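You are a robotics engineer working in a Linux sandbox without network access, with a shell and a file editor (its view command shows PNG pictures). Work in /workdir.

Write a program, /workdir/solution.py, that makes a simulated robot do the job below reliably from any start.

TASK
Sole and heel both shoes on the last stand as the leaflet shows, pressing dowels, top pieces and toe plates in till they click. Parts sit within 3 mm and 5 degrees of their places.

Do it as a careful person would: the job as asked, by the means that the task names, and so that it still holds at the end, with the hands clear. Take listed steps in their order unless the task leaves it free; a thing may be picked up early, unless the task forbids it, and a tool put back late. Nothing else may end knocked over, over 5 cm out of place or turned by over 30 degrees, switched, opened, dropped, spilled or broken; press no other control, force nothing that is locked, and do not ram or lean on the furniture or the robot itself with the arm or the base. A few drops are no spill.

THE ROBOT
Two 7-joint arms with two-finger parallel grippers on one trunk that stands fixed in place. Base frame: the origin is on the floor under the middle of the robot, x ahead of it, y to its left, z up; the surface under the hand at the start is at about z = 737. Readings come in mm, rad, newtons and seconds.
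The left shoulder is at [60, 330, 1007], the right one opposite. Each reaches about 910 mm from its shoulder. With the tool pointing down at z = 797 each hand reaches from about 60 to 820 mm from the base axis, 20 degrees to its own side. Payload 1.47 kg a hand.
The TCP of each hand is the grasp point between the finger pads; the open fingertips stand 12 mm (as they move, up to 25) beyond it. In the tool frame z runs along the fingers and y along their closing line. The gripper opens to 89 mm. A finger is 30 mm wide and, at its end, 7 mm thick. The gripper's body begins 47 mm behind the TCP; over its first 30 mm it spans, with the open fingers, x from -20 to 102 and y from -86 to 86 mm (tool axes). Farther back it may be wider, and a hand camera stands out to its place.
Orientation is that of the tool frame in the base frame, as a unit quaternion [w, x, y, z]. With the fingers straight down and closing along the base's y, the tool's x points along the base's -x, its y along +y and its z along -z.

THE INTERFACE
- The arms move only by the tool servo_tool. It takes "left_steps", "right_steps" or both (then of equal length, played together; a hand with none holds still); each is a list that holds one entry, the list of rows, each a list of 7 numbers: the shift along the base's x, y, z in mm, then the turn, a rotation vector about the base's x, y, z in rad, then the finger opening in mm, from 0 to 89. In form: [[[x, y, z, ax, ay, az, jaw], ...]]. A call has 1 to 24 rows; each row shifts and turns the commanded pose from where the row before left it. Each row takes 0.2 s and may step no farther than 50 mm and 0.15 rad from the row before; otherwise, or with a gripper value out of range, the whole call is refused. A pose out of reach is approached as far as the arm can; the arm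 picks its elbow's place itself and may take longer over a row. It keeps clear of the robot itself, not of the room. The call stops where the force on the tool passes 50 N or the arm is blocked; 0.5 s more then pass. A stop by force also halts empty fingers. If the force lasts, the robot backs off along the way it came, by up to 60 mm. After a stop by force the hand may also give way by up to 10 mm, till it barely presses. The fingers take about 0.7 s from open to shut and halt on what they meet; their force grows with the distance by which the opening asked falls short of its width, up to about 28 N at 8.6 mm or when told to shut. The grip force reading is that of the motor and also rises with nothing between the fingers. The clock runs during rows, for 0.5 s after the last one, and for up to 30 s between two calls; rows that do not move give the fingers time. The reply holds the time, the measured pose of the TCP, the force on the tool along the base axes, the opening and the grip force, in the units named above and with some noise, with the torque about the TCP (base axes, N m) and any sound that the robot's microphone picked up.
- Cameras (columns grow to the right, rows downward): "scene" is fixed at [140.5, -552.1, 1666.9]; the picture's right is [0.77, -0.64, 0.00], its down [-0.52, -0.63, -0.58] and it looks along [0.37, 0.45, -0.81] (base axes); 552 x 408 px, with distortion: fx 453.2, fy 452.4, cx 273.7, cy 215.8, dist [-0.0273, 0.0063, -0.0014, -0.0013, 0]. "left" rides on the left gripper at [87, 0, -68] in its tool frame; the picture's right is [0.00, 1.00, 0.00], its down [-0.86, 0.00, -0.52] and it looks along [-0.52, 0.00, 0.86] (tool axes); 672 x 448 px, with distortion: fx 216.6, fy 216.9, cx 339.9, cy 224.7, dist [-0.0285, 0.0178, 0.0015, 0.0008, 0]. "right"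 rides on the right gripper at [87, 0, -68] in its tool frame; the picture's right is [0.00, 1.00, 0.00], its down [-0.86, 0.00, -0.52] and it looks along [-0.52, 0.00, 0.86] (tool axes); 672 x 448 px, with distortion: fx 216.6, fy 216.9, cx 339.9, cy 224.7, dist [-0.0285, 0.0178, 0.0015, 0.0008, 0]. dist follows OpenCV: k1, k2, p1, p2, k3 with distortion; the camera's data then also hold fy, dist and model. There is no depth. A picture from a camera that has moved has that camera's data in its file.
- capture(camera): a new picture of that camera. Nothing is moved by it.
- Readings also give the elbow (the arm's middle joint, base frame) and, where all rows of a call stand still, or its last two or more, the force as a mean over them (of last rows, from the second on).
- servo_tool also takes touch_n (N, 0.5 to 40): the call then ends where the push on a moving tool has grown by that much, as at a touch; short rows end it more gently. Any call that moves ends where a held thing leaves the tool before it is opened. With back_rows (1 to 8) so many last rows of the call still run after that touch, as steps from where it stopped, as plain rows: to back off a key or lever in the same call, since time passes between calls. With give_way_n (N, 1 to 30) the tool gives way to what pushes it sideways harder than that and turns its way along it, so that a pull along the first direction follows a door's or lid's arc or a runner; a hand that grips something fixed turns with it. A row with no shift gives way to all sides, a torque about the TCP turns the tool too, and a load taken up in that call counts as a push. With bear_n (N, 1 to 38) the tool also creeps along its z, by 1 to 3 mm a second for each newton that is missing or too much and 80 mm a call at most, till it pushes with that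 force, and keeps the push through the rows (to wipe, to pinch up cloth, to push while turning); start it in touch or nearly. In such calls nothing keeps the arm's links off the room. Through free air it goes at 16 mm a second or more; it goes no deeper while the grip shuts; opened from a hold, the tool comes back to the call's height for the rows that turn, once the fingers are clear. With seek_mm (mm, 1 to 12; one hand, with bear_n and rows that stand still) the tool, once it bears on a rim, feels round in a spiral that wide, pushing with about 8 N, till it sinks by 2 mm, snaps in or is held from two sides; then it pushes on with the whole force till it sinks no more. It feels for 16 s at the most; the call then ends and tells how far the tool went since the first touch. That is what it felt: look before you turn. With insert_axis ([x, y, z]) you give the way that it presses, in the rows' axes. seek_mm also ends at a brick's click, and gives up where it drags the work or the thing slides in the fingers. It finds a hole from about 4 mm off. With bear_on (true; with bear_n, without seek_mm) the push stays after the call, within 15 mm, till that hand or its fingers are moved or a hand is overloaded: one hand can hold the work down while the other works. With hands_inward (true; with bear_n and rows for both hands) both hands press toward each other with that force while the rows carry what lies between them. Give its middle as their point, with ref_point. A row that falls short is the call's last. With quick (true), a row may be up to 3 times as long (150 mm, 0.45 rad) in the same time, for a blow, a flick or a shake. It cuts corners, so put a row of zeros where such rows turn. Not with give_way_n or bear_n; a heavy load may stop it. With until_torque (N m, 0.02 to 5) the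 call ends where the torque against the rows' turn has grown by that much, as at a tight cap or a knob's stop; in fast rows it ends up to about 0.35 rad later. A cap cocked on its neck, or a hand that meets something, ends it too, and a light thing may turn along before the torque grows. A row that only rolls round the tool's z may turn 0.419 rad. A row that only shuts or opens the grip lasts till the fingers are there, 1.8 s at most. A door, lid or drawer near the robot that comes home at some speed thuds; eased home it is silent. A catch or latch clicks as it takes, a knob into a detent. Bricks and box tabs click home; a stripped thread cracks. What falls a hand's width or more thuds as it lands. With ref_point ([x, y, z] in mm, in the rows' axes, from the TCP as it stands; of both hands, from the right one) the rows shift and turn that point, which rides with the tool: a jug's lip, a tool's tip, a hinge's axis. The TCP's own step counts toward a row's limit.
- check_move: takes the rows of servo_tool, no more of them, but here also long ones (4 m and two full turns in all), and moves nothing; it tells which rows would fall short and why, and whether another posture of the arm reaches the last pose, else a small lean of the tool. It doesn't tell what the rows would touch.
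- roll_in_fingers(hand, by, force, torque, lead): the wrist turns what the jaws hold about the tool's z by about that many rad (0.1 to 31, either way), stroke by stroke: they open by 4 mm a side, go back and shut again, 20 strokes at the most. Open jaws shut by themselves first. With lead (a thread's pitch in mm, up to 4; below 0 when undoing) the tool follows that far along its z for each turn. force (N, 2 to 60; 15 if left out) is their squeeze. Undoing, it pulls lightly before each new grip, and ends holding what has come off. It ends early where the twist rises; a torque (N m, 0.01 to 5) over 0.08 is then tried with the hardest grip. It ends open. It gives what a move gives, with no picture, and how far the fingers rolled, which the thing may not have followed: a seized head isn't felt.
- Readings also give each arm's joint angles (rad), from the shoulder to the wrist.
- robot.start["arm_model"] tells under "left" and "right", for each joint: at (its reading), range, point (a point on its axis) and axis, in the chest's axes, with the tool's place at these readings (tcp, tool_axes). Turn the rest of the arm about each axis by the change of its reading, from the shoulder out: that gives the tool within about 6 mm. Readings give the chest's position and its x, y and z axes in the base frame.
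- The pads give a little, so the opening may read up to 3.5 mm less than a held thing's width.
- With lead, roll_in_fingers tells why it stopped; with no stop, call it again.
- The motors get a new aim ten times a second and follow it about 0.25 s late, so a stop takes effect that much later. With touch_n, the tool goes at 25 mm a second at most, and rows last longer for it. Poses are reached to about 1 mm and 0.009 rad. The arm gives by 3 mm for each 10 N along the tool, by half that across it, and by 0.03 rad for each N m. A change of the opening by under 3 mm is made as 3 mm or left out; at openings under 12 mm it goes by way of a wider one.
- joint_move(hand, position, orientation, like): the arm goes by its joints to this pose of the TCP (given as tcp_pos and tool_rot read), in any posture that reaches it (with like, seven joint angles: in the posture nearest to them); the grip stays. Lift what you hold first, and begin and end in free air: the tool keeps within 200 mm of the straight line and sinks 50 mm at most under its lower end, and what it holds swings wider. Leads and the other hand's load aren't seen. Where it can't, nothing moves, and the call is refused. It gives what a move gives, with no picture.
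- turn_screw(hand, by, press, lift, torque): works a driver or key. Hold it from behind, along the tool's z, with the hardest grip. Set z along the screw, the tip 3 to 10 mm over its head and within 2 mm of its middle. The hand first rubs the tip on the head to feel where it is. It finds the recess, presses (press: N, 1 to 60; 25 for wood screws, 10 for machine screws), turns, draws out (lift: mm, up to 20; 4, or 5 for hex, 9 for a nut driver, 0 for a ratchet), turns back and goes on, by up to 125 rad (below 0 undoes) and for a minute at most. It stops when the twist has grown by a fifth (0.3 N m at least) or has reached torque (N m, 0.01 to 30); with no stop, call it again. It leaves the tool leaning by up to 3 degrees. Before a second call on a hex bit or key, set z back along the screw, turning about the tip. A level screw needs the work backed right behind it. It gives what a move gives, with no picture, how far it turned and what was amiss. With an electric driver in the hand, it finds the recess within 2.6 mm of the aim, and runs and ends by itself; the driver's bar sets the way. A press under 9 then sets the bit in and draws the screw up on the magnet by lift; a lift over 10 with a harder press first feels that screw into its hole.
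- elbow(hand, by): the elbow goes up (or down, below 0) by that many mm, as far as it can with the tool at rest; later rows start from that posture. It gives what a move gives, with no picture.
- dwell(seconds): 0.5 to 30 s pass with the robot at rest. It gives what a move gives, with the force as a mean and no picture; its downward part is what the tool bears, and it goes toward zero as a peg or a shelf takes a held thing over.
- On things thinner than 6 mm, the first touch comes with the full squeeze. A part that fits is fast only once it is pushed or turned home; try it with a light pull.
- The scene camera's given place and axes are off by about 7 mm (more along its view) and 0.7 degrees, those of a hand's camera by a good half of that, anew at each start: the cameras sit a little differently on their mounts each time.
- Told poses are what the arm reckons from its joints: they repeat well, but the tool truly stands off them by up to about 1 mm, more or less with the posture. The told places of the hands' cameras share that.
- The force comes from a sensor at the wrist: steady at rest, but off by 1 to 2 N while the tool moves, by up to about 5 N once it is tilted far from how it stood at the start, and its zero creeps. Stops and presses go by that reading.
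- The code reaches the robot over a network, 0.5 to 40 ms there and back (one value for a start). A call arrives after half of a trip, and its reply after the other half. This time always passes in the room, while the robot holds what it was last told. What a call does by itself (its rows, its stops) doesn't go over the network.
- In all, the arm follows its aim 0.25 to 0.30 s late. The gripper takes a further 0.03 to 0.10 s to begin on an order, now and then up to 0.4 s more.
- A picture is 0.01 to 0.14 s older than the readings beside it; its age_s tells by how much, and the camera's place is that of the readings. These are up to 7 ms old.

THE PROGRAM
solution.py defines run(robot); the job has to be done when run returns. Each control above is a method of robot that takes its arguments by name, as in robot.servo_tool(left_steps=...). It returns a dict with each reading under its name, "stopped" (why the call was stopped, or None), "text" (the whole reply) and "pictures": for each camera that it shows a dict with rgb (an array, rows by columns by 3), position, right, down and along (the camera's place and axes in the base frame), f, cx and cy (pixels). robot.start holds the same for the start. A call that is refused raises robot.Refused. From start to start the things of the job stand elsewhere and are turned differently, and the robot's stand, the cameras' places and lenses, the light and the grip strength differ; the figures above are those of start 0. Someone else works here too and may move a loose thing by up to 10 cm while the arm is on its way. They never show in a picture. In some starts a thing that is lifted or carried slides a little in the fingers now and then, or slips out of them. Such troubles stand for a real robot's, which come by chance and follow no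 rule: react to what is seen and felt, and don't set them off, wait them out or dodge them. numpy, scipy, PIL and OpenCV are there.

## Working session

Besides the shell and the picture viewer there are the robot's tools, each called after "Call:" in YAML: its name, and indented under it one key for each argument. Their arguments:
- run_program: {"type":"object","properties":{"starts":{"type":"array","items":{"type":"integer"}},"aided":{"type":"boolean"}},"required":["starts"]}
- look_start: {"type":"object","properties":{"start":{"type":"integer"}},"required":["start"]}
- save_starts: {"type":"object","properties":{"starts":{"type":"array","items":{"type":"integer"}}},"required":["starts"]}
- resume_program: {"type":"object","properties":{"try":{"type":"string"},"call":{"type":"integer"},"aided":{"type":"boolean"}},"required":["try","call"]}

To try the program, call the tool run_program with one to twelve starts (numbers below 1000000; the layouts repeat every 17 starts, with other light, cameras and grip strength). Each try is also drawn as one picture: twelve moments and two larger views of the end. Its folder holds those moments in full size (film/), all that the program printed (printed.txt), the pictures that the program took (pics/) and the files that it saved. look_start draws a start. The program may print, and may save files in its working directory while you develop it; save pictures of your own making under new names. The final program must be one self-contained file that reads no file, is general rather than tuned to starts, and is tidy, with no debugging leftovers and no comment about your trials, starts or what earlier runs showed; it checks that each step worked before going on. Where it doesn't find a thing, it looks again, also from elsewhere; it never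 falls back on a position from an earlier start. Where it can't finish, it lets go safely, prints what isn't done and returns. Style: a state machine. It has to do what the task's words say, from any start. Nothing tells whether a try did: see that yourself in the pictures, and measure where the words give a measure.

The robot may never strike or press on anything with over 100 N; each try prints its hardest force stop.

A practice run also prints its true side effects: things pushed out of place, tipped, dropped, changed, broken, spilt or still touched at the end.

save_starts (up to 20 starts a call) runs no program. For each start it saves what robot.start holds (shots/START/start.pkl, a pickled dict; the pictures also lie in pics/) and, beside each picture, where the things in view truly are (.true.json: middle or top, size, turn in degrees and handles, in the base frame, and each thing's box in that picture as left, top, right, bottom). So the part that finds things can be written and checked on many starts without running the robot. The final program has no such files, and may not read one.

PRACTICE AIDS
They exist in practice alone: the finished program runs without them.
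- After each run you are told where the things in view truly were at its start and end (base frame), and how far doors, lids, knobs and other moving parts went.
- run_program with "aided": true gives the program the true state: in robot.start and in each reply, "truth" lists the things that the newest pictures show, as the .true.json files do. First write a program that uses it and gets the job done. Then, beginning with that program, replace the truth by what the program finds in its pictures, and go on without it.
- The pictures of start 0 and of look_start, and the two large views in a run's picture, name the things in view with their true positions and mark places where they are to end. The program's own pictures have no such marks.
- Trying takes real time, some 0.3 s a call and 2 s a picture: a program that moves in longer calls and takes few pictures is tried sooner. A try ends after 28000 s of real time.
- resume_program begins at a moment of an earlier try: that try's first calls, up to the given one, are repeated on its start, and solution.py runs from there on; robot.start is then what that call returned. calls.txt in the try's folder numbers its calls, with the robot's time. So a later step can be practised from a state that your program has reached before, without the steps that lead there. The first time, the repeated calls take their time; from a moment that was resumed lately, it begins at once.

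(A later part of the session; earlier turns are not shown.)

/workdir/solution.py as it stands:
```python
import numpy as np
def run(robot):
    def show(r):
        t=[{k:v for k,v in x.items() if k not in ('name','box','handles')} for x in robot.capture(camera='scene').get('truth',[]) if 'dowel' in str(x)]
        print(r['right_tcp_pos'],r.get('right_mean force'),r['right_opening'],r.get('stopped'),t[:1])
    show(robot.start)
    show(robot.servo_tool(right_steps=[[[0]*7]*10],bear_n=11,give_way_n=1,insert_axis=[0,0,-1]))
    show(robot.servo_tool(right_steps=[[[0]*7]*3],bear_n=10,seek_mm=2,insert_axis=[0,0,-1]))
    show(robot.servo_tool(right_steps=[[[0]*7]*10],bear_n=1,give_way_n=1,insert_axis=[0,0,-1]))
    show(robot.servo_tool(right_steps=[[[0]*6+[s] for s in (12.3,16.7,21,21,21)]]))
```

```bash
cd /workdir && ls && wc -l src/*.py && diff -r src src_v12 | head -150 && cat build.py
```

```text
ap.py
ba.py
build.py
bx.py
c1.py
cl.py
clean_v12.py
cp.py
crop.py
cs.py
cz.py
dbg.py
dr.py
ds.py
dv.py
dw.py
e1.py
e2.py
e3.py
e4.py
e5.py
e6.py
e7.py
ed.py
ex1.py
ex2.py
ex3.py
fk.py
geo.py
gl.sh
h1.py
h2.py
h3.pkl
h3.py
h4.py
lg.py
lib0.py
m0.py
m1.py
m1b.py
m2.py
m3.py
mc.out
mc.py
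mont.py
o1.txt
o2.txt
off.py
parts.pkl
pics
runs
shoe11.pkl
shoe6.pkl
shots
show.py
sm.py
solution.py
src
src_v1
src_v10
src_v11
src_v12
src_v2
src_v3
src_v4
src_v5
src_v6
src_v7
src_v8
src_v9
stands.pkl
start0
t1.py
t10.py
t11.py
t12.py
t13.py
t14.py
t15.py
t16.py
t17.py
t18.py
t19.py
t2.py
t20.py
t21.py
t22.py
t23.py
t3.py
t30.py
t31.py
t32.py
t33.py
t34.py
t35.py
t36.py
t37.py
t38.py
t39.py
t4.py
t40.py
t41.py
t42.py
t43.py
t44.py
t45.py
t46.py
t47.py
t48.py
t49.py
t5.py
t50.py
t51.py
t52.py
t53.py
t54.py
t55.py
t56.py
t57.py
t58.py
t59.py
t6.py
t60.py
t61.py
t62.py
t63.py
t64.py
t65.py
t66.py
t67.py
t68.py
t7.py
t70.py
t71.py
t72.py
t73.py
t74.py
t75.py
t8.py
t80.py
t81.py
t82.py
t83.py
t84.py
t85.py
t86.py
t87.py
t88.py
t89.py
t9.py
t90.py
t91.py
t92.py
tr.py
v
x1.py
x10.py
x11.py
x2.py
x3.py
x4.py
x5.py
x6.py
x7.py
x8.py
x9.py
z.py
   118 src/a_geometry.py
   295 src/b_shapes.py
   471 src/c_vision.py
   296 src/d_arm.py
   473 src/e_bench.py
   668 src/f_job.py
  2321 total
diff -r src/e_bench.py src_v12/e_bench.py
150,151c150
<             unlike = part.shape is not other.shape or other in self.fitted and abs(tilt_of(part.pose) - 90) < 45
<             return norm(part.centre - other.centre) > (4 if strayed and unlike else
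---
>             return norm(part.centre - other.centre) > (4 if strayed and part.shape is not other.shape else
diff -r src/f_job.py src_v12/f_job.py
14,15d13
< # Where to tap for the hole with a dowel that is held by its side: across the closing line, and along it.
< TAPS = ((0, 0), (2, 0), (-2, 0), (4, 0), (-4, 0), (1, 2), (-1, 2), (-1, -2), (1, -2), (6, 0), (-6, 0), (0, 0))
96,100d93
<     def sideways(self):
<         """Whether a dowel is held by its side."""
<         return self.part.shape is DOWEL and self.hold.grip != DOWEL.grips[0]
< 
<     @property
486,492c479,480
<         taps = TAPS @ np.array([np.cross(UP, goal[:3, 1]), goal[:3, 1]])
<         for goal in [shifted(goal, tap) for tap in taps] if self.sideways else [goal]:
<             arm.settle(shifted(goal, (step.entry + 2.5) * normal), touch_n=6)
<             arm.move([shifted(goal, (step.entry - 5) * normal)], step=1, touch_n=4)
<             if self.sideways: print("tap", round(short(), 1))  # DEBUG
<             if short() < step.entry - 2:
<                 break
---
>         arm.settle(shifted(goal, (step.entry + 2.5) * normal), touch_n=6)
>         arm.move([shifted(goal, (step.entry - 5) * normal)], step=1, touch_n=4)
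506c494
<         if stuck() and (short() > step.entry - 6 or step.shape is DOWEL):    # a jammed dowel would spring out
---
>         if stuck() and short() > step.entry - 6:
522c510
<         if self.sideways:
---
>         if self.hold.grip is not DOWEL.grips[0]:
"""build.py clean | build.py "dict(...)" [run call] [extra.py]"""
import sys,glob,pickle,base64
src=''.join(open(f).read() for f in sorted(glob.glob('/workdir/src/*.py')))
if sys.argv[1]!='clean':
    cfg=eval(sys.argv[1]); rest=sys.argv[2:]; extra=''
    if rest and rest[-1].endswith('.py'): extra=open(rest.pop()).read()
    if rest:
        S=pickle.load(open(glob.glob(f'/workdir/runs/{rest[0]}*/snaps.pkl')[0],'rb')); cfg['call']=int(rest[1]); import tr; cfg['models']=tr.start(0)['arm_model']; cfg['snap']=base64.b64encode(S[cfg['call']]).decode()
    src+=f'\nCONFIG={cfg!r}\n'+open('/workdir/dbg.py').read()+extra
if sys.argv[1]=='clean': src=''.join(l for l in src.splitlines(True) if not l.rstrip().endswith('# DEBUG'))
compile(src,'solution.py','exec'); open('/workdir/solution.py','w').write(src); print(len(src.splitlines()),'lines')
```

```bash
cd /workdir && cat src/f_job.py
```

```text
# ---------------------------------------------------------------- the job

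# A step of the leaflet on one shoe: the part's place in the shoe's axes, how far it slides along
# its z to get there, and whether it has to click.
Step = namedtuple("Step", "side shape place entry clicks")

# Where to look for a missing part: a point in the stand's axes, and the camera's lean from there.
SEARCH_ROUND = [
    ((130, 90, -115), (0, 1.2)), ((130, -90, -115), (0, -1.2)), ((60, 450, -115), (0, 0)),
    ((60, -450, -115), (0, 0)), ((300, 130, -115), (0, 0)), ((260, -200, -115), (0, 0)),
    ((-40, 200, -115), (0, 0)), ((-40, -200, -115), (0, 0)), ((270, 420, -115), (0, 0)),
    ((220, -450, -115), (0, 0)), ((-40, 0, -115), (-0.4, 0)), ((210, 0, -115), (0.7, 0)),
    ((100, 0, 12), (0, 0)), ((130, 280, -110), (0, 0)), ((110, -280, -110), (0, 0))]
# Where to tap for the hole with a dowel that is held by its side: across the closing line, and along it.
TAPS = ((0, 0), (2, 0), (-2, 0), (4, 0), (-4, 0), (1, 2), (-1, 2), (-1, -2), (1, -2), (6, 0), (-6, 0), (0, 0))
MOST_SETBACKS = 13                        # in any one step


def leaflet_steps():
    """Every step, on both shoes before the next; the shoes take turns to be first."""

    def stages(side):
        toe = frame(TOE_HOLE[0], MIRROR[side] * TOE_HOLE[1], RISE + 9)
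        return [[Step(side, SHANK, frame(87, 0, rise(87), pitch=-SLOPE), 3.5, False)],
                [Step(side, CORKS[side], frame(z=RISE), 4.0, False)],
                [Step(side, DOWEL, frame(x, 0, 7), 13.0, True) for x in DOWEL_HOLES],
                [Step(side, SOLES[side], frame(z=5), 27.0, False)],
                [Step(side, DARK_LIFT, frame(z=11), 22.0, False)],
                [Step(side, PALE_LIFT, frame(z=17), 16.0, False)],
                [Step(side, DARK_LIFT, frame(z=23), 10.0, False)],
                [Step(side, TOP_PIECE, frame(z=32), 4.5, True)],
                [Step(side, TOE_PLATE, toe, 12.0, True)]]

    steps = []
    for number, (right, left) in enumerate(zip(stages("right"), stages("left"))):
        steps += left + right if number % 2 else right + left
    return steps


class Job:
    """The state machine: each state is a method that returns the next state."""

    def __init__(self, robot):
        self.link = Link(robot)
        self.arms = {side: Arm(self.link, side) for side in ("left", "right")}
        self.steps = leaflet_steps()
        self.bench = self.arm = self.hold = None
        self.errand = None                # what is to be done with the part once it is gripped
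        self.held = None                  # the pose of the part in the tool's axes
        self.place = None                 # where it is to be inserted, in the shoe's axes
        self.target = None                # the same in the base frame, as last seen
        self.failures = []                # the hold of each setback in this step
        self.visited = []                 # the eye points from which its part has been looked for
        self.pressed = []                 # the arm and the tool's pose for each outer part that has clicked
        self.unsurveyed = []              # the sides of the bench that have to be looked over
        self.wary = False                 # whether the last way was barred
        self.presses = 0

    def run(self, state):
        while state:
            try:
                state = state()
            except Setback as setback:
                print("Setback:", setback)
                state = self.recover

    # -- helpers

    @property
    def step(self):
        return self.steps[0]

    @property
    def part(self):
        return self.hold.part

    @property
    def shoe(self):
        return shoe_on(self.arm.stand, self.step.side)

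    @property
    def normal(self):
        return (self.shoe @ self.step.place)[:3, 2]

    @property
    def entry(self):
        """The pose down to which the part is brought in the fingers."""
        return self.shoe @ self.step.place @ frame(z=min(self.step.entry, 7) - 1)

    @property
    def pegged(self):
        """Whether a peg leads the part to its place; the others are dropped into pockets."""
        return self.step.entry > 4

    @property
    def sideways(self):
        """Whether a dowel is held by its side."""
        return self.part.shape is DOWEL and self.hold.grip != DOWEL.grips[0]

    @property
    def soled(self):
        return any(part.shape is SOLES[self.step.side] for part in self.bench.fitted)

    def loose(self, shape):
        return [part for part in self.bench.loose if part.shape is shape]

    def missing(self):
        """The shapes of which fewer are known than needed."""
        needed = [step.shape for step in self.steps]
        return [shape for shape in dict.fromkeys(needed) if len(self.loose(shape)) < needed.count(shape)]

    def holding(self):
        """Whether the part is in the fingers; in a makeshift grip it may have turned to a narrower side."""
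        if self.held is None:
            return False
        grip = self.hold.grip
        return max(grip.width - 5.5 if grip.at else 0, 2.5) < self.arm.opening < grip.width + 3.5

    def times_failed(self, hold):
        """How often this hold has failed in this step; another by the same grip counts as half."""
        return sum(1 if (other.arm, other.manner[:2]) == (hold.arm, hold.manner[:2]) else 0.5
                   for other in self.failures if other and other.grip[:3] == hold.grip[:3])

    def travel(self, goal, jaw=None, step=32.0):
        """Take the hand to a pose by a free way, and open it where there is room; failing that, take it back."""
        arm, carrying = self.arm, self.held is not None
        load = apply(self.held, self.part.shape.cloud[::3]) if carrying else None
        obstacles = self.bench.obstacles(self.part if carrying else None)
        start, jaw = arm.tool, arm.jaw if jaw is None else jaw
        if jaw < arm.jaw or clearance(arm, start, jaw, obstacles) > 5:
            arm.jaw = jaw
        for _ in range(3):
            arm.aim = arm.tool
            poses, tight = route(arm, goal, obstacles, load)
            if tight: print("tight")  # DEBUG
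            stopped = arm.move(poses, step, rest=1, **({"touch_n": 10} if tight or self.wary else {}))
            pushed, barred = norm(arm.reading("contact_force")) > 8, stopped not in (None, FELL_SHORT)
            self.wary = bool(stopped) or pushed
            if pushed or barred and carrying == self.holding():
                arm.back_off()
                raise Setback("the hand has met something")
            if step > 30:
                arm.raise_elbow()
            if barred:
                raise Setback(stopped)
            if arm.miss(goal) < 8:
                return arm.ease_jaw(jaw) if arm.jaw != jaw else None
        arm.move(route(arm, start, obstacles, load)[0], touch_n=6)
        arm.move([arm.within_reach(shifted(arm.tool, max((arm.rest - arm.tool)[2, 3], 0) * UP))], touch_n=6)
        if clearance(arm, arm.tool, arm.jaw, obstacles, load) > 70:
            arm.unwind()
        raise Setback("the arm does not get there")

    def use(self, arm):
        """Bring the other arm to rest, and this one into an easy posture if it has wound itself up."""
        if self.arm not in (None, arm):
            self.travel(self.arm.rest)
        self.arm = arm
        if abs(arm.joints[[0, 2, 4]]).max() > 110:
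            self.travel(arm.rest)
            arm.unwind()

    def look(self):
        return self.arm.look(self.bench.fixtures())

    def scan(self, point, distance, direction=UP):
        """Two views of a point from either side of a direction, or none where the arm can't."""
        arm = self.arm
        aside = unit(np.cross(UP, point - arm.shoulder + 1e4 * direction))
        tools = [viewpoint(arm, point, point + distance * unit(direction + way * aside),
                           self.bench.obstacles()) for way in (-0.25, 0.25)]
        if any(tool is None for tool in tools):
            return []
        views = []
        for tool in sorted(tools, key=lambda t: norm(t[:3, 3] - arm.tool[:3, 3])):
            self.travel(tool, WIDE_OPEN)
            views.append(self.look())
        return views

    def next_lookout(self):
        """The point and the eye of the next look for the step's part: leads first, then a round."""
        bench, shape = self.bench, self.step.shape
        known = [part for part in bench.loose + bench.fitted if part.shape is shape]
        leads = ((lead.point, lead.point + lead.distance * open_side(lead.point, bench.fixtures()))
                 for lead in bench.leads if lead.shape is shape
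                 and all(norm(lead.point - part.centre) > 25 for part in known))
        rounds = (apply(bench.stand, [point, point + distance * unit(np.r_[lean, 1.0])])
                  for distance in (230, 300) for point, lean in SEARCH_ROUND)
        for point, eye in itertools.chain(leads, rounds):
            if all(norm(eye - other) > 45 for other in self.visited):
                return point, eye
        return None

    def errands(self, part):
        """What may be done with a part, the shortest detour first: its cost, its kind and the ways."""
        shape, entry, arms, obstacles = part.shape, self.entry, self.arms.values(), self.bench.obstacles(part)
        takes = takes_by(shape.grips, arms, part)
        if not self.pegged and shape.apart(part.pose, self.shoe @ self.step.place) < 3.5:
            raised = ways_to_hold(takes, Part(shape, entry), obstacles, [entry])
            yield 0, "press", (hold._replace(part=part) for hold in raised)
        yield 0, "insert", ways_to_hold(takes, part, obstacles, [entry])
        if shape is not DOWEL:
            rolled = takes_by(shape.grips, arms, part, (-7, -4, 4, 7))
            yield 40, "insert", ways_to_hold(rolled, part, obstacles, [entry])
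        if shape not in SOLES.values():
            ball, heel = self.shoe @ frame(160, 0, RISE + 5 * self.soled), self.shoe @ frame(16, 0, 32)
            stops = stopovers(arms, part, obstacles, entry, [ball, heel] if shape is TOE_PLATE else [ball])
            if shape is not TOE_PLATE or tilt_of(part.pose) > 110:
                takes += takes_by(END_GRIPS.get(shape, []), arms, part)
            yield 120, "set down", ways_to_hold(takes, part, obstacles, stops)
            if shape is TOE_PLATE:
                askew = [entry @ frame(yaw=yaw) for yaw in range(45, 360, 45)]
                yield 180, "insert", ways_to_hold(takes, part, obstacles, askew)
            makeshifts = list(makeshift_takes(arms, part, obstacles))
            yield 180, "set down", ways_to_hold(makeshifts, part, obstacles, stops)
            rest = min((0, 49, -53, 180) if shape is TOE_PLATE else shape.rests,
                       key=lambda pitch: tilt_of(part.pose @ frame(pitch=-pitch)))
            yaws = range(90, 271, 45) if (shape, rest) == (TOE_PLATE, 180) else range(0, 360, 45)
            stops = [shifted(shape.lying(ball, yaw, rest), 8 * UP) for yaw in yaws]
            yield 280, "set down", ways_to_hold(takes + makeshifts, part, obstacles,
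                                                [stop for stop in stops if shape.apart(stop, part.pose) > shape.radius])
        yield 280, "slide", ways_to_slide(arms, part, self.bench, entry)
        for rank, other in enumerate(self.bench.neighbours(part)):
            takes, spots = takes_by(other.shape.grips, arms, other), self.bench.free_spots(other, part)
            yield 330 + 50 * rank, "set down", ways_to_hold(takes, other, self.bench.obstacles(other), spots)

    def seen_shoe(self, view, pose):
        """The shoe's pose as a view shows it, in which the part is at the given pose."""
        side, soled = self.step.side, self.soled
        view.hide([apply(pose, self.part.shape.cloud)])
        mark, offset = (SOLES[side], frame(z=5)) if soled else (SHOES[side], frame())
        slack = [1, 1, 0.6, 0.2, 0.2, 1 if soled else 0.3]
        seen = surest(fit(mark, [view], self.shoe @ offset @ frame(yaw=yaw), slack, 3)
                      for yaw in ((0, -1.5, 1.5) if soled else (0,)))
        return seen.pose @ inverse(offset) if seen.quality > 0.75 and seen.seen > 0.2 else self.shoe

    def lose_part(self):
        """Forget where the part is, and look for it first where it may have fallen."""
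        bench, part = self.bench, self.part
        if self.held is not None:
            part.pose, self.held = self.arm.tool @ self.held, None
        high, low = np.r_[part.centre[:2], bench.stand[2, 3] + 15], np.r_[part.centre[:2], bench.level + 12]
        leads = [Lead(part.shape, low, 200), Lead(part.shape, low, 290)]
        if part.centre[2] > high[2] - 30 and bench.fixtures().distance(high[None]) < 60:
            leads.insert(0, Lead(part.shape, high, 170))
        bench.loose.remove(part)
        bench.leads, self.visited = leads + bench.leads, []

    def let_go(self):
        self.part.pose, self.held = self.arm.tool @ self.held, None
        self.arm.ease_jaw(self.hold.opening)
        self.arm.draw_back(self.hold.grip.bite + 16)

    def lay_down(self, pose):
        """Bring the part over a pose, lower it till it touches, and let it go."""
        arm, goal = self.arm, pose @ inverse(self.held)
        self.travel(arm.within_reach(shifted(goal, 30 * UP)))
        arm.settle(shifted(goal, 20 * UP), touch_n=4)
        arm.move([shifted(goal, -11 * UP)], step=1.5, touch_n=4)
        self.let_go()

    def shove(self, tool, way):
        """Set the shut fingers down at a pose, and push along a level way."""
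        arm = self.arm
        arm.ease_jaw(0)
        if arm.move([tool], step=2, touch_n=3):
            arm.draw_back(1)
        arm.move([shifted(arm.aim, way)], step=3, touch_n=10)
        arm.draw_back(20)

    # -- states

    def find_stand(self):
        """Find the shoes in the hand cameras' pictures; where they don't show, look from elsewhere."""
        sightings = []
        for arm in self.arms.values():
            if self.failures:
                shift = [220 + 25 * len(self.failures), 130 * MIRROR[arm.side], 80]
                arm.move(arm.sweep(arm.tool, shifted(DOWN, arm.shoulder + shift)), rest=1)
            view = arm.look()
            plane = frame(550, 0, arm.shoulder[2] - 140)
            sightings += [fit(STAND, [view], guess, [20, 20, 15, 0.7, 0.7, 8], 14)
                          for guess in sheet_guesses(STAND, view, plane, 330, np.arange(0, 360, 6), 2)]
        best = surest(sightings)
        if best is None or best.quality < 0.65:
            raise Setback("the shoes are not in sight")
        self.bench = Bench(frame(*best.pose[:3, 3], yaw_of(best.pose)))
        for arm in self.arms.values():
            arm.room = self.bench.fixtures()
        self.arm = self.arms["right"]
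        return self.calibrate

    def calibrate(self):
        """Look at the shoes from four sides and touch one, to learn how the camera truly sits."""
        arm = next(arm for arm in self.arms.values() if arm.stand is None)
< truncated lines 296-370 >
...             if cost < best:
                        best, self.hold, self.errand = cost, hold, errand
                if best < detour + 110:
                    break
        if self.hold is None:
            for part in parts:
                bench.loose.remove(part)
                bench.leads.insert(0, Lead(shape, part.centre, 150))
            raise Setback(f"there is no way to take the {shape.name}")
        self.part.pose = self.hold.pick
        self.place = self.step.place @ inverse(self.entry) @ self.hold.put
        self.use(self.hold.arm)
        return self.approach

    def approach(self):
        """Look at the part from beside its grip and from just over it."""
        arm, hold, part = self.arm, self.hold, self.part
        obstacles, beside = self.bench.obstacles(part), lookout(hold, self.bench.obstacles())
        if beside is None:
            views = self.scan(part.centre, 170, open_side(part.centre, obstacles)) or [self.look()]
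        else:
            self.travel(beside, hold.opening)
            views = [arm.look(obstacles)]
        seen = fit(part.shape, views, part.pose, [5, 5, 2, 1, 1, 8], 5)
        if seen.quality > 0.6:
            part.pose = shifted(seen.pose, max((hold.pick - seen.pose)[2, 3], 0) * UP)
            planned, real = (room_to_grip(arm, pose @ hold.tool, hold.grip, hold.opening, obstacles)
                             for pose in (hold.pick, part.pose))
            if real < min(planned - 1.5, -2):
                self.hold = None
                raise Setback(f"the {part.shape.name} has less room than it seemed to")
            self.travel(standoff(hold, seen.pose, obstacles), hold.opening, step=14)
            closer = fit_resting(part.shape, views + [arm.look(obstacles)], seen.pose, 3)
            seen = seen if seen.quality > 0.8 and 0.55 < closer.quality < seen.quality - 0.17 else closer
        if seen.quality <= 0.6:
            self.lose_part()
            raise Setback(f"the {part.shape.name} is not where it was")
        part.pose = seen.pose
        if angle_between(seen.pose[:3, 2], hold.pick[:3, 2]) > 20:
            self.hold = None
            raise Setback(f"the {part.shape.name} does not lie as it seemed to")
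        self.hold, self.target, self.presses = hold._replace(pick=seen.pose), self.shoe @ self.place, 0
        return {"slide": self.slide, "press": self.inspect}.get(self.errand, self.grasp)

    def grasp(self):
        arm, hold = self.arm, self.hold
        if arm.settle(hold.pick @ hold.tool, touch_n=5) and arm.miss(hold.pick @ hold.tool) > 0.6 * hold.grip.bite:
            arm.draw_back(10)
            raise Setback("the fingers do not get round the part")
        self.held = inverse(arm.tool) @ hold.pick
        self.held[1, 3] = inverse(hold.tool)[1, 3]
        arm.ease_jaw(max(hold.grip.width - 12, 0))
        if not hold.grip.at:              # the tips go deeper as they follow a part that turns between them
            arm.move([arm.aim @ frame(z=tip_reach(max(arm.opening, 18)) - tip_reach(18))], step=2)
            arm.ease_jaw(0)
        if self.holding():
            arm.move(way_to_lift(arm, self.part, self.bench), step=8)
        if not self.holding():
            raise Setback("the grip has missed")
        return self.carry

    def slide(self):
        """Push the part along the bench with shut fingers; its mat may be dragged along."""
        hold, part = self.hold, self.part
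        way = (part.shape.centre(hold.put) - part.centre) * [1, 1, 0]
        self.shove(hold.pick @ hold.tool, way)
        part.pose = shifted(part.pose, way)
        self.unsurveyed = [side for side, mat in self.bench.mats.items()
                           if norm(mat[:3, 3] - part.centre) < 220 + part.shape.radius]
        return self.start_afresh

    def carry(self):
        if self.errand != "insert":
            return self.set_down
        over = shifted(self.shoe @ self.place, (self.step.entry + 16) * self.normal)
        self.travel(self.arm.within_reach(over @ inverse(self.held)))
        return self.align

    def set_down(self):
        self.lay_down(self.hold.put)
        return self.start_afresh

    def start_afresh(self):
        if self.part.shape is self.step.shape:
            self.lose_part()
        self.hold = None
        return self.recover

    def align(self):
        """See how the part sits in the fingers and where its place is, in one picture."""
        arm, shape = self.arm, self.part.shape
        view = self.look()
        if not self.holding():
            raise Setback(f"the {shape.name} has left the fingers")
        if shape is not DOWEL:
            squash = min(arm.opening / self.hold.grip.width, 1) if shape is TOP_PIECE else 1
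            seen = fit_held(shape, view, arm.tool, self.held, self.hold.grip.bite, squash)
            if seen.quality < 0.5:
                raise Setback(f"the {shape.name} sits badly in the fingers")
            if shape.apart(seen.pose, self.held) > 1.2: print("slid", (arm.tool @ (seen.pose - self.held))[:3] @ np.r_[shape.middle, 1], turn_vector(seen.pose @ inverse(self.held)))  # DEBUG
            self.held = seen.pose
        self.target = self.seen_shoe(view, arm.tool @ self.held) @ self.place
        return self.insert

    def insert(self):
        """Lower the part into its place; feel round for the hole where it stays on the rim."""
        arm, step, normal = self.arm, self.step, self.normal
        goal = self.target @ inverse(self.held)

        def short():
            return (arm.tool - goal)[:3, 3] @ normal

        def stuck():
            return self.pegged and short() > 3 and self.holding()

        self.link.clicks = 0
        taps = TAPS @ np.array([np.cross(UP, goal[:3, 1]), goal[:3, 1]])
        for goal in [shifted(goal, tap) for tap in taps] if self.sideways else [goal]:
            arm.settle(shifted(goal, (step.entry + 2.5) * normal), touch_n=6)
            arm.move([shifted(goal, (step.entry - 5) * normal)], step=1, touch_n=4)
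            if self.sideways: print("tap", round(short(), 1))  # DEBUG
            if short() < step.entry - 2:
                break
        inward = -arm.outward(goal) * (step.shape is DOWEL)       # a tight fit makes the arm give outward
        for _ in range(2):
            if stuck():
                arm.move([shifted(goal, (short() - 3) * normal + 0.8 * inward),
                          shifted(goal, -3 * normal + 2 * inward)], step=2, touch_n=8)
        if stuck() and short() < step.entry - 2 and step.shape is TOE_PLATE:
            goal = self.shoe @ self.place @ inverse(self.held)    # the pin draws the sole's toe along
            arm.move([shifted(goal, (short() + 1) * normal), shifted(goal, -3 * normal)], step=1, touch_n=8)
            print("drawn", round(short(), 1))  # DEBUG
        if stuck() and short() < step.entry - 2:
            print("wiggle", round(short(), 1))  # DEBUG
            arm.bear(11)
            arm.bear(1)
        if stuck() and (short() > step.entry - 6 or step.shape is DOWEL):    # a jammed dowel would spring out
            print("seek", round(short(), 1))  # DEBUG
            reach = 5 if short() > step.entry - 2 else 2
            arm.move([], rest=3, bear_n=10, seek_mm=reach, insert_axis=(-normal).tolist())
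            arm.bear(1)
        print("short", self.part.shape.name, round(short(), 1))  # DEBUG
        if not self.holding() or short() > (0.75 * step.entry if self.pegged else step.entry + 4):
            arm.draw_back(step.entry + 10)
            raise Setback(f"the {step.shape.name} does not go in")
        return self.release

    def release(self):
        part = self.part
        self.let_go()
        if part.shape is not DOWEL:
            return self.inspect
        if self.sideways:
            part.pose = self.target
            holds = ways_to_hold(takes_by(DOWEL.grips[:1], [self.arm], part), part, self.bench.fixtures(), [part.pose])
            self.hold = min(holds, key=lambda hold: hold.cost, default=self.hold)
            self.target = DOWEL.twin_near(self.target, self.hold.put)
        return self.press

    def inspect(self):
        """See where the part has come to lie; one that lies far off is taken up again."""
        part, shape = self.part, self.part.shape
        if shape is TOE_PLATE:
            views = self.scan(part.centre, 150) or [self.look()]
            seen = surest(fit(shape, views, self.target @ frame(z=1, yaw=yaw), [2, 2, 2, 0.3, 0.3, 10], 4)
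                          for yaw in (0, -15, 15))
        elif self.pegged:
            views = [self.look()]
            seen = fit(shape, views, self.target, [3, 3, 2, 0.3, 0.3, 4], 5)
        else:
            views = [self.look()]
            seen = surest(fit(shape, views, self.target @ frame(*shift), [3, 3, 1, 3, 3, 4], 5)
                          for shift in ((0, 0, 0), (4, 0, 2), (-4, 0, 2), (0, 4, 2), (0, -4, 2)))
        self.target = shape.twin_near(self.seen_shoe(views[-1], seen.pose) @ self.step.place, seen.pose)
        print("seen", round(seen.quality, 2), shape.centre(seen.pose) - shape.centre(self.target), turn_vector(seen.pose @ inverse(self.target)))  # DEBUG
        if seen.quality < (0.78 - 0.04 * len(self.failures) if shape is TOE_PLATE else 0.5) and not self.link.clicks:
            self.lose_part()
            raise Setback(f"the {shape.name} is not in its place")
        part.pose = seen.pose
        askew = abs(yaw_of(inverse(self.target) @ seen.pose))
        if shape is TOE_PLATE and askew > 2.0 + 0.3 * len(self.failures):
            self.hold = None
            raise Setback(f"the {shape.name} sits askew")
        off = norm((part.centre - shape.centre(self.target))[:2])
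        return self.nudge if off > 2.5 - 0.7 * self.presses and not self.pegged else self.press

    def nudge(self):
        """Push a part that rides on the rim of its pocket in, by its raised edge."""
        arm, shape = self.arm, self.part.shape
        off = (self.part.centre - shape.centre(self.target)) * [1, 1, 0]
        way, raised = -unit(off), Part(shape, self.target @ frame(z=self.step.entry))
        holds = ways_to_hold(pushes([arm], raised, way), raised, self.bench.fixtures(), [raised.pose])
        for hold in sorted(holds, key=lambda hold: hold.cost + 0.3 * arm.miss(hold.pick @ hold.tool))[:1]:
            behind = shifted(hold.pick @ hold.tool, off - 2 * way)
            print("nudge", off, round(hold.cost), round(180 - tilt_of(behind)))  # DEBUG
            self.travel(arm.within_reach(shifted(behind, 15 * UP)), 0.0)
            self.shove(behind, 7.5 * way - off)
        return self.press

    def press(self):
        """Press the part home with the fingertips, and feel how high it stands."""
        arm, part, hold, clicks = self.arm, self.part, self.hold, self.step.clicks
        spread = 0.0 if clicks else max(hold.grip.width - 18, 0)
        on_top = hold.grip._replace(width=spread, bite=0.1)
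        home = self.target @ tool_on(part.shape, on_top, hold.manner._replace(roll=0))

        def height():
            return (arm.tool - home)[:3, 3] @ self.normal

        if height() < 8:
            arm.draw_back(14 - height())
        arm.jaw = spread
        if arm.miss(home) > 35 or norm(turn_vector(home @ inverse(arm.tool))) > 15:
            self.travel(arm.within_reach(shifted(home, 18 * UP)))
        arm.move([shifted(home, 14 * UP)], rest=4)
        arm.aim = blend(arm.aim, arm.tool, 0.8)
        arm.move([shifted(home, -6 * UP)], step=2, touch_n=4)
        felt = height()
        print("before", round(height(), 1))  # DEBUG
        absent, cocked = felt < -2, part.shape is DOWEL and felt > 8.5
        if clicks and not (absent or cocked):
            arm.push_till_click()
            if arm.load: print("pressed", self.link.clicks, arm.load, round(height(), 1))  # DEBUG
        seated = self.link.clicks and height() < 2.2 if clicks else not absent and felt < 1.2 + 0.15 * self.presses
        if not (clicks or seated or absent):
            arm.rub(self.target @ inverse(part.pose) @ arm.tool, 3 + 3 * self.presses)
            print("rubbed", round(height(), 1))  # DEBUG
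        arm.draw_back(14)
        if seated:
            self.pressed += [(arm, home)] if clicks and part.shape is not DOWEL else []
            return self.next_step
        self.presses += 1
        if absent:
            self.lose_part()
        if absent or cocked or self.presses > (2 if clicks else 3):
            raise Setback(f"the {part.shape.name} does not go home")
        arm.jaw = hold.opening
        arm.move([arm.within_reach(shifted(home, 22 * UP))], rest=3)
        return self.press if part.shape is DOWEL else self.inspect

    def next_step(self):
        self.part.pose = self.shoe @ self.step.place
        self.bench.loose.remove(self.part)
        self.bench.fitted.append(self.part)
        self.steps.pop(0)
        self.hold, self.failures, self.visited = None, [], []
        return self.find

    def press_again(self):
        """Something has been heard to pop out: press once more on each outer part that had clicked."""
        for arm, home in self.pressed:
            self.use(arm)
            self.travel(arm.within_reach(shifted(home, 18 * UP)), 0.0)
            self.link.clicks = 0
            arm.move([shifted(home, 14 * UP), shifted(home, -6 * UP)], step=2, touch_n=4)
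            print("again", round((arm.tool - home)[2, 3], 1))  # DEBUG
            arm.push_till_click()
            arm.draw_back(14)
        self.link.pops = 0
        return self.find

    def recover(self):
        """Go on from where a setback has left things."""
        self.failures.append(self.hold)
        if len(self.failures) > MOST_SETBACKS:
            return self.give_up
        if self.holding():
            if sum(other is self.hold for other in self.failures) > 1:
                self.hold, self.errand = self.hold._replace(put=self.hold.pick), "set down"
            return self.carry
        if self.held is not None:
            self.let_go()
            self.lose_part()
        self.hold = None
        return self.find if self.bench else self.find_stand

    def give_up(self):
        undone = [f"{step.shape.name} ({step.side} shoe)" for step in self.steps]
        print("Not done:", ", ".join(undone + ["a part that has popped out"] * bool(self.link.pops)))
        if self.holding():
            with contextlib.suppress(Setback):
                self.lay_down(self.hold.pick)
        if self.holding():
            with contextlib.suppress(Setback):
                self.arm.aim = self.arm.tool
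                self.arm.move([shifted(self.arm.tool, -200 * UP)], step=4, touch_n=4)
                self.let_go()
        return self.finish

    def finish(self):
        with contextlib.suppress(Setback):
            if self.arm:
                self.travel(self.arm.rest)
        return None


def run(robot):
    job = Job(robot)
    job.run(job.find_stand)
```

```bash
cd /workdir && sed -n 292,372p src/f_job.py; cat dbg.py; cat t87.py
```

```text
    def calibrate(self):
        """Look at the shoes from four sides and touch one, to learn how the camera truly sits."""
        arm = next(arm for arm in self.arms.values() if arm.stand is None)
        self.use(arm)
        stand, sightings = self.bench.stand, []
        bearing = np.degrees(np.arctan2(*(stand[:3, 3] - arm.shoulder)[1::-1]))
        for x, y, twist, pitch in ((20, 80, 100, 0), (160, 60, 0, -25), (90, 0, -100, -20), (20, -10, 0, 0)):
            point = apply(shoe_on(stand, arm.side), (x, MIRROR[arm.side] * y, 0))
            tool = frame(yaw=bearing + MIRROR[arm.side] * twist, pitch=pitch) @ DOWN
            self.travel(arm.within_reach(shifted(tool, point - apply(tool, (10, 0, 125)))), WIDE_OPEN)
            view = arm.look()
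            seen = fit(STAND, [view], stand, [15, 15, 15, 1, 1, 3], 16)
            seen = fit(STAND, [view], seen.pose, [15, 15, 15, 1, 1, 3], 5)
            if seen.quality > 0.7:
                sightings.append((view, find_edges(view, STAND, seen.pose, 2)))
        if len(sightings) < 3:
            raise Setback("the shoes are not seen well enough")
        arm.fix, stand = calibrate(sightings, arm.fix, stand, None)
        self.bench.stand = stand
        touch = frame(*apply(shoe_on(stand, arm.side), (15, 0, tip_reach(0))), bearing) @ DOWN
        self.travel(shifted(touch, 9 * UP), 0.0)
        touched = arm.move([shifted(touch, -8 * UP)], step=1.2, touch_n=3)
        felt = arm.tool[2, 3] - tip_reach(0)
        arm.draw_back(40)
        if not touched:
            raise Setback("the shoe is not felt where it is seen")
        arm.fix, arm.stand = calibrate(sightings, arm.fix, stand, felt)
        self.bench.stand = min((other.stand for other in self.arms.values() if other.stand is not None),
                               key=lambda pose: pose[2, 3])
        self.unsurveyed.append(arm.side)
        return self.find

    def survey(self):
        """Find the leaflet, the mat and the parts on one side of the bench."""
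        side = self.unsurveyed[-1]
        self.use(self.arms[side])
        views = self.scan(self.bench.beside(side)[:3, 3] + RAIL_HEIGHT * UP, 310)
        if views:
            self.bench.note_side(side, views)
        self.unsurveyed, self.visited = self.unsurveyed[:-1], []
        return self.find

    def find(self):
        if self.link.pops:
            return self.press_again
        if not self.steps:
            return self.finish
        if self.unsurveyed:
            return self.survey
        if any(arm.stand is None for arm in self.arms.values()):
            return self.calibrate
        if self.step.shape in self.missing() and self.next_lookout():
            return self.search
        return self.plan if self.loose(self.step.shape) else self.give_up

    def search(self):
        point, eye = self.next_lookout()
        self.visited.append(eye)
        self.use(min(self.arms.values(), key=lambda arm: norm(eye - arm.shoulder)))
        views = self.scan(point, norm(eye - point), unit(eye - point))
        if views:
            self.unsurveyed = [side for side in list(self.bench.mats) if self.bench.note_mat(side, views)]
            if self.unsurveyed:
                raise Setback("a mat has been moved")
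            self.bench.note_parts(self.missing(), views, point, 200, strayed=True)
        return self.find

    def plan(self):
        """Choose a part, where to bring it and how to hold it."""
        shape, bench = self.step.shape, self.bench
        parts = self.loose(shape)
        parts = [part for part in parts if part.centre[2] > bench.level + 80] or parts
        best, self.hold = np.inf, None
        for part in parts:
            for detour, errand, holds in self.errands(part):
                for hold in holds if detour < best else []:
                    cost = detour + hold.cost + 40 * self.times_failed(hold)
                    if cost < best:
                        best, self.hold, self.errand = cost, hold, errand
                if best < detour + 110:


# ================= development only =================
import pickle as _pk, time as _time, os as _os, traceback as _tb, builtins as _bi, io as _io, base64 as _b64, zlib as _zl
np.set_printoptions(precision=2, suppress=True, linewidth=220)
_LOG = open('log.txt', 'w') if not globals().get('OFFLINE') else None
def _log(*a):
    if _LOG: _bi.print(*a, file=_LOG); _LOG.flush()
    else: _bi.print(*a)
def print(*a):
    _log('>>>', *a)
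    if _LOG and (CONFIG.get('loud') or CONFIG.get('snap') or 'Traceback' in str(a[0])): _bi.print(*a)
_S = dict(calls=0, pics=0, quiet=0, t0=_time.time(), snap=0)
_SHAPES = {f'{k}': v for k, v in list(globals().items()) if isinstance(v, Shape)}
_SHAPES.update({f'SHOE_{k}': v for k, v in SHOES.items()}); _SHAPES.update({f'SOLE_{k}': v for k, v in SOLES.items()}); _SHAPES.update({f'CORK_{k}': v for k, v in CORKS.items()})
def _ps(p): return f'{p[:3,3]} yaw {yaw_of(p):.1f} tilt {tilt_of(p):.1f}'
def _elb(h):
    a = _S.get('job') and _S['job'].arms[h]
    if not a: return ''
    p = a.posture(a.tool); al = unit(p.wrist - a.shoulder); e = a.reading('elbow') - a.shoulder; e = e - (e @ al) * al; up = unit(UP - al[2] * al)
    return f'E{np.degrees(np.arctan2(e @ np.cross(up, al), e @ up)) * MIRROR[h]:.0f}/{norm(a.reading("elbow") - p.elbow):.0f}/{p.stretch:.0f}'
_call = Link.call
def _call2(self, control, **a):
    r = _call(self, control, **a); _S['calls'] += 1
    if control == 'capture':
        _S['pics'] += 1
        if 'truth' in r: _S['truth'] = r['truth']
        return r
    h = a.get('hand') or ('left' if 'left_steps' in a else 'right')
    rows = a.get(h + '_steps', [[]])[0]
    ex = {k: v for k, v in r.items() if not (k.startswith('left_') or k.startswith('right_') or 'joints allow' in k or k in ('stopped', 'text', 'clock', 'chest position', 'chest axes', 'pictures', 'truth'))}
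    _log(f'   #{_S["calls"]} t{r["clock"]:.0f} {h[0]} {control if control!="servo_tool" else len(rows)}', np.sum(rows, 0)[:3] if rows else '', f'j{rows[-1][6]:.0f}' if rows else '',
         {k: v for k, v in a.items() if 'steps' not in k and k != 'insert_axis'} or '', '->', r[h + '_tcp_pos'], 'F', r[h + '_contact_force'], 'o', r[h + '_opening'], 'g', r[h + '_grip_force'],
         'q567', np.degrees(r[h + '_joint angles']).round(), _elb(h), (r['stopped'] or '')[:70], ex or '')
    return r
Link.call = _call2
_view = Arm.view
def _view2(self, picture, obstacles=None):
    v = _view(self, picture, obstacles); v.n = _S['pics']
    if _LOG:
        p = {k: x for k, x in picture.items() if k != 'rgb'}; p['png'] = cv2.imencode('.png', np.ascontiguousarray(picture['rgb'][:, :, ::-1]))[1]
        _pk.dump(dict(picture=p, fix=self.fix, grey=self.grey, tool=self.tool, opening=self.opening, obstacles=obstacles and obstacles.__dict__, truth=_S.get('truth')), open(f'view_{v.n:03d}.pkl', 'wb'))
        _log(f'   view {v.n} {self.side}')
    return v
Arm.view = _view2
_fit = fit
_FITS = []
def fit(shape, views, guess, slack, *a, **k):
    s = _fit(shape, views, guess, slack, *a, **k)
    if not _S['quiet']:
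        _log(f'  fit {shape.name} v{[v.n for v in views]} q{s.quality:.2f} s{s.seen:.2f} {_ps(s.pose)} d', shape.centre(s.pose) - shape.centre(guess), turn_vector(s.pose @ inverse(guess)))
        _FITS.append(([k for k, v in _SHAPES.items() if v is shape][0], [v.n for v in views], s.pose))
    return s
_locate = Bench.locate
def _locate2(self, shape, views, *a, **k):
    _S['quiet'] += 1; t = _time.time()
    try: r = _locate(self, shape, views, *a, **k)
    finally: _S['quiet'] -= 1
    _log(f'  locate {shape.name} v{[v.n for v in views]} {_time.time()-t:.1f}s', *[_ps(p.pose) for p in r])
    for p in r: _FITS.append(([k for k, v in _SHAPES.items() if v is shape][0], [v.n for v in views], p.pose))
    return r
Bench.locate = _locate2
_cal = calibrate
def calibrate(*a):
    f, s = _cal(*a); _log('  calibrate', len(a[0]), f[:3, 3], turn_vector(f), _ps(s), a[3]); return f, s
class _P(_pk.Pickler):
    def persistent_id(s, o):
        if isinstance(o, Shape): return ('shape', [k for k, v in _SHAPES.items() if v is o][0])
        if isinstance(o, Link): return ('link', '')
        if isinstance(o, View): return ('none', '')
        if isinstance(o, type) and globals().get(o.__name__) is o: return ('class', o.__name__)
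class _OldHold:
    def __new__(c, *a): return object.__new__(c)
def _unpickle(data, link):
    class U(_pk.Unpickler):
        def persistent_load(s, p): return dict(shape=_SHAPES.get(p[1]), link=link, none=None)[p[0]] if p[0] != 'class' else _OldHold if p[1] == 'Hold' and CONFIG.get('old') else globals()[p[1]]
    return U(_io.BytesIO(data)).load()
def _wrap(name):
    f = getattr(Job, name)
    def g(self):
        _S['job'] = self
        _log(f'== {name} [{20-len(self.steps)}]', self.steps and f'{self.step.shape.name} {self.step.side}', f'call {_S["calls"]} real {_time.time()-_S["t0"]:.0f}')
        if _LOG and name in ('find', 'plan', 'align', 'insert', 'press', 'inspect', 'recover', 'search', 'grasp', 'finish'):
            b = _io.BytesIO(); _P(b).dump((name, self.__dict__)); _SNAPS.setdefault(_S['calls'], _zl.compress(b.getvalue()))
        if name == 'find' and (20 - len(self.steps) >= CONFIG.get('stop', 99) or _S['calls'] > CONFIG.get('cap', 850)): return None
        if name == 'find' and 20 - len(self.steps) in CONFIG.get('skip', ()):
            self.steps.pop(0); return self.find if self.steps else self.finish
        if name in CONFIG.get('hook', {}): return globals()[CONFIG['hook'][name]](self, f)
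        if name == 'approach':
            h = self.hold; _log(f'  plan {h.arm.side} cost {h.cost:.0f} w{h.grip.width} {tuple(h.manner)} pick {_ps(h.pick@h.tool)} put {_ps(h.put@h.tool)}')
            if h.cost > 90 or self.errand != 'insert': print('HOLD', h.arm.side[0], round(h.cost), round(h.grip.width), tuple(map(int, h.manner)), 'via ' + self.errand if self.errand != 'insert' else '')
        return f(self)
    g.__name__ = name
    setattr(Job, name, g)
_SNAPS = {}
_names = list(Job.__dict__)
for _n in _names[_names.index('find_stand'):]:
    if not _n.startswith('_'): _wrap(_n)
_run = run
def run(robot):
    try:
        if CONFIG.get('snap'):
            link = Link(robot); job = Job.__new__(Job)
            name, job.__dict__ = _unpickle(_zl.decompress(_b64.b64decode(CONFIG['snap'])), link)
            _S['calls'] = CONFIG['call']
            if not hasattr(job, 'failures'):
                job.failures, job.visited, job.place, job.presses, job.hold = [], [], None, 0, None
                for a in job.arms.values(): a.load = 0
                job.bench.leads = [Lead(*l, 180) for l in job.bench.leads]
            if not hasattr(job, 'unsurveyed'): job.unsurveyed = []
            if not hasattr(job, 'pressed'): job.pressed = CONFIG.get('pressed') and globals()[CONFIG['pressed']](job) or []
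            if not hasattr(job, 'wary'): job.wary = False
            for a in job.arms.values():
                if not hasattr(a, 'model'): a.model, a.chest, a.room = CONFIG['models'][a.side], frame(0, 0, 1007), job.bench.fixtures()
                a.rest = shifted(DOWN, a.shoulder + [310, -110 * MIRROR[a.side], 20]); a.trail = [a.aim]
            job.run(getattr(job, CONFIG.get('state', name)))
        else: _run(robot)
    except Exception:
        print(_tb.format_exc())
    finally:
        _pk.dump(_FITS, open('fits.pkl', 'wb')); _pk.dump(_SNAPS, open('snaps.pkl', 'wb'))
        print(f'calls {_S["calls"]} pics {_S["pics"]} real {_time.time()-_S["t0"]:.0f}')
import glob,re,numpy as np
R=[]
for f in sorted(glob.glob('runs/0[345]*/log.txt')):
    L=open(f).read()
    for m in re.finditer(r'== release \[(\d+)\] dowel[^\n]*\n',L):
        before=L[:m.start()].splitlines()[-12:]; after=L[m.end():m.end()+3000]
        last=[l for l in before if l.strip().startswith('#')][-1]
        short=[l for l in before if 'short' in l]
        F=re.search(r'F (\[[^\]]*\])',last)[1]
        b=re.search(r'>>> before (\S+)',after)
        kind='seek' if any('>>> seek' in l for l in before[-5:]) else 'bear' if 'bear_n' in last else 'push'
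        if b and short: R.append((f[5:-8],m[1],kind,eval(F),float(short[-1].split()[-1]),float(b[1])))
print(len(R))
for r in R:
    if r[5]<3 or r[5]>8.2: print(r)
for k in ('push','bear','seek'):
    S=[r for r in R if r[2]==k]
    if S: print(k,len(S),'Fz',np.percentile([r[3][2] for r in S],[5,50,95]),'short',np.percentile([r[4] for r in S],[5,50,95]),'before',np.percentile([r[5] for r in S],[5,50,95]))
A=np.array([[r[4],r[5]] for r in R])
for lo,hi in ((0,4),(4,4.5),(4.5,5),(5,5.5),(5.5,6),(6,6.5),(6.5,7),(7,7.5),(7.5,10)):
    S=A[(A[:,0]>=lo)&(A[:,0]<hi)]
    if len(S): print(lo,hi,len(S),np.percentile(S[:,1],[0,10,50,90,100]).round(1))
```

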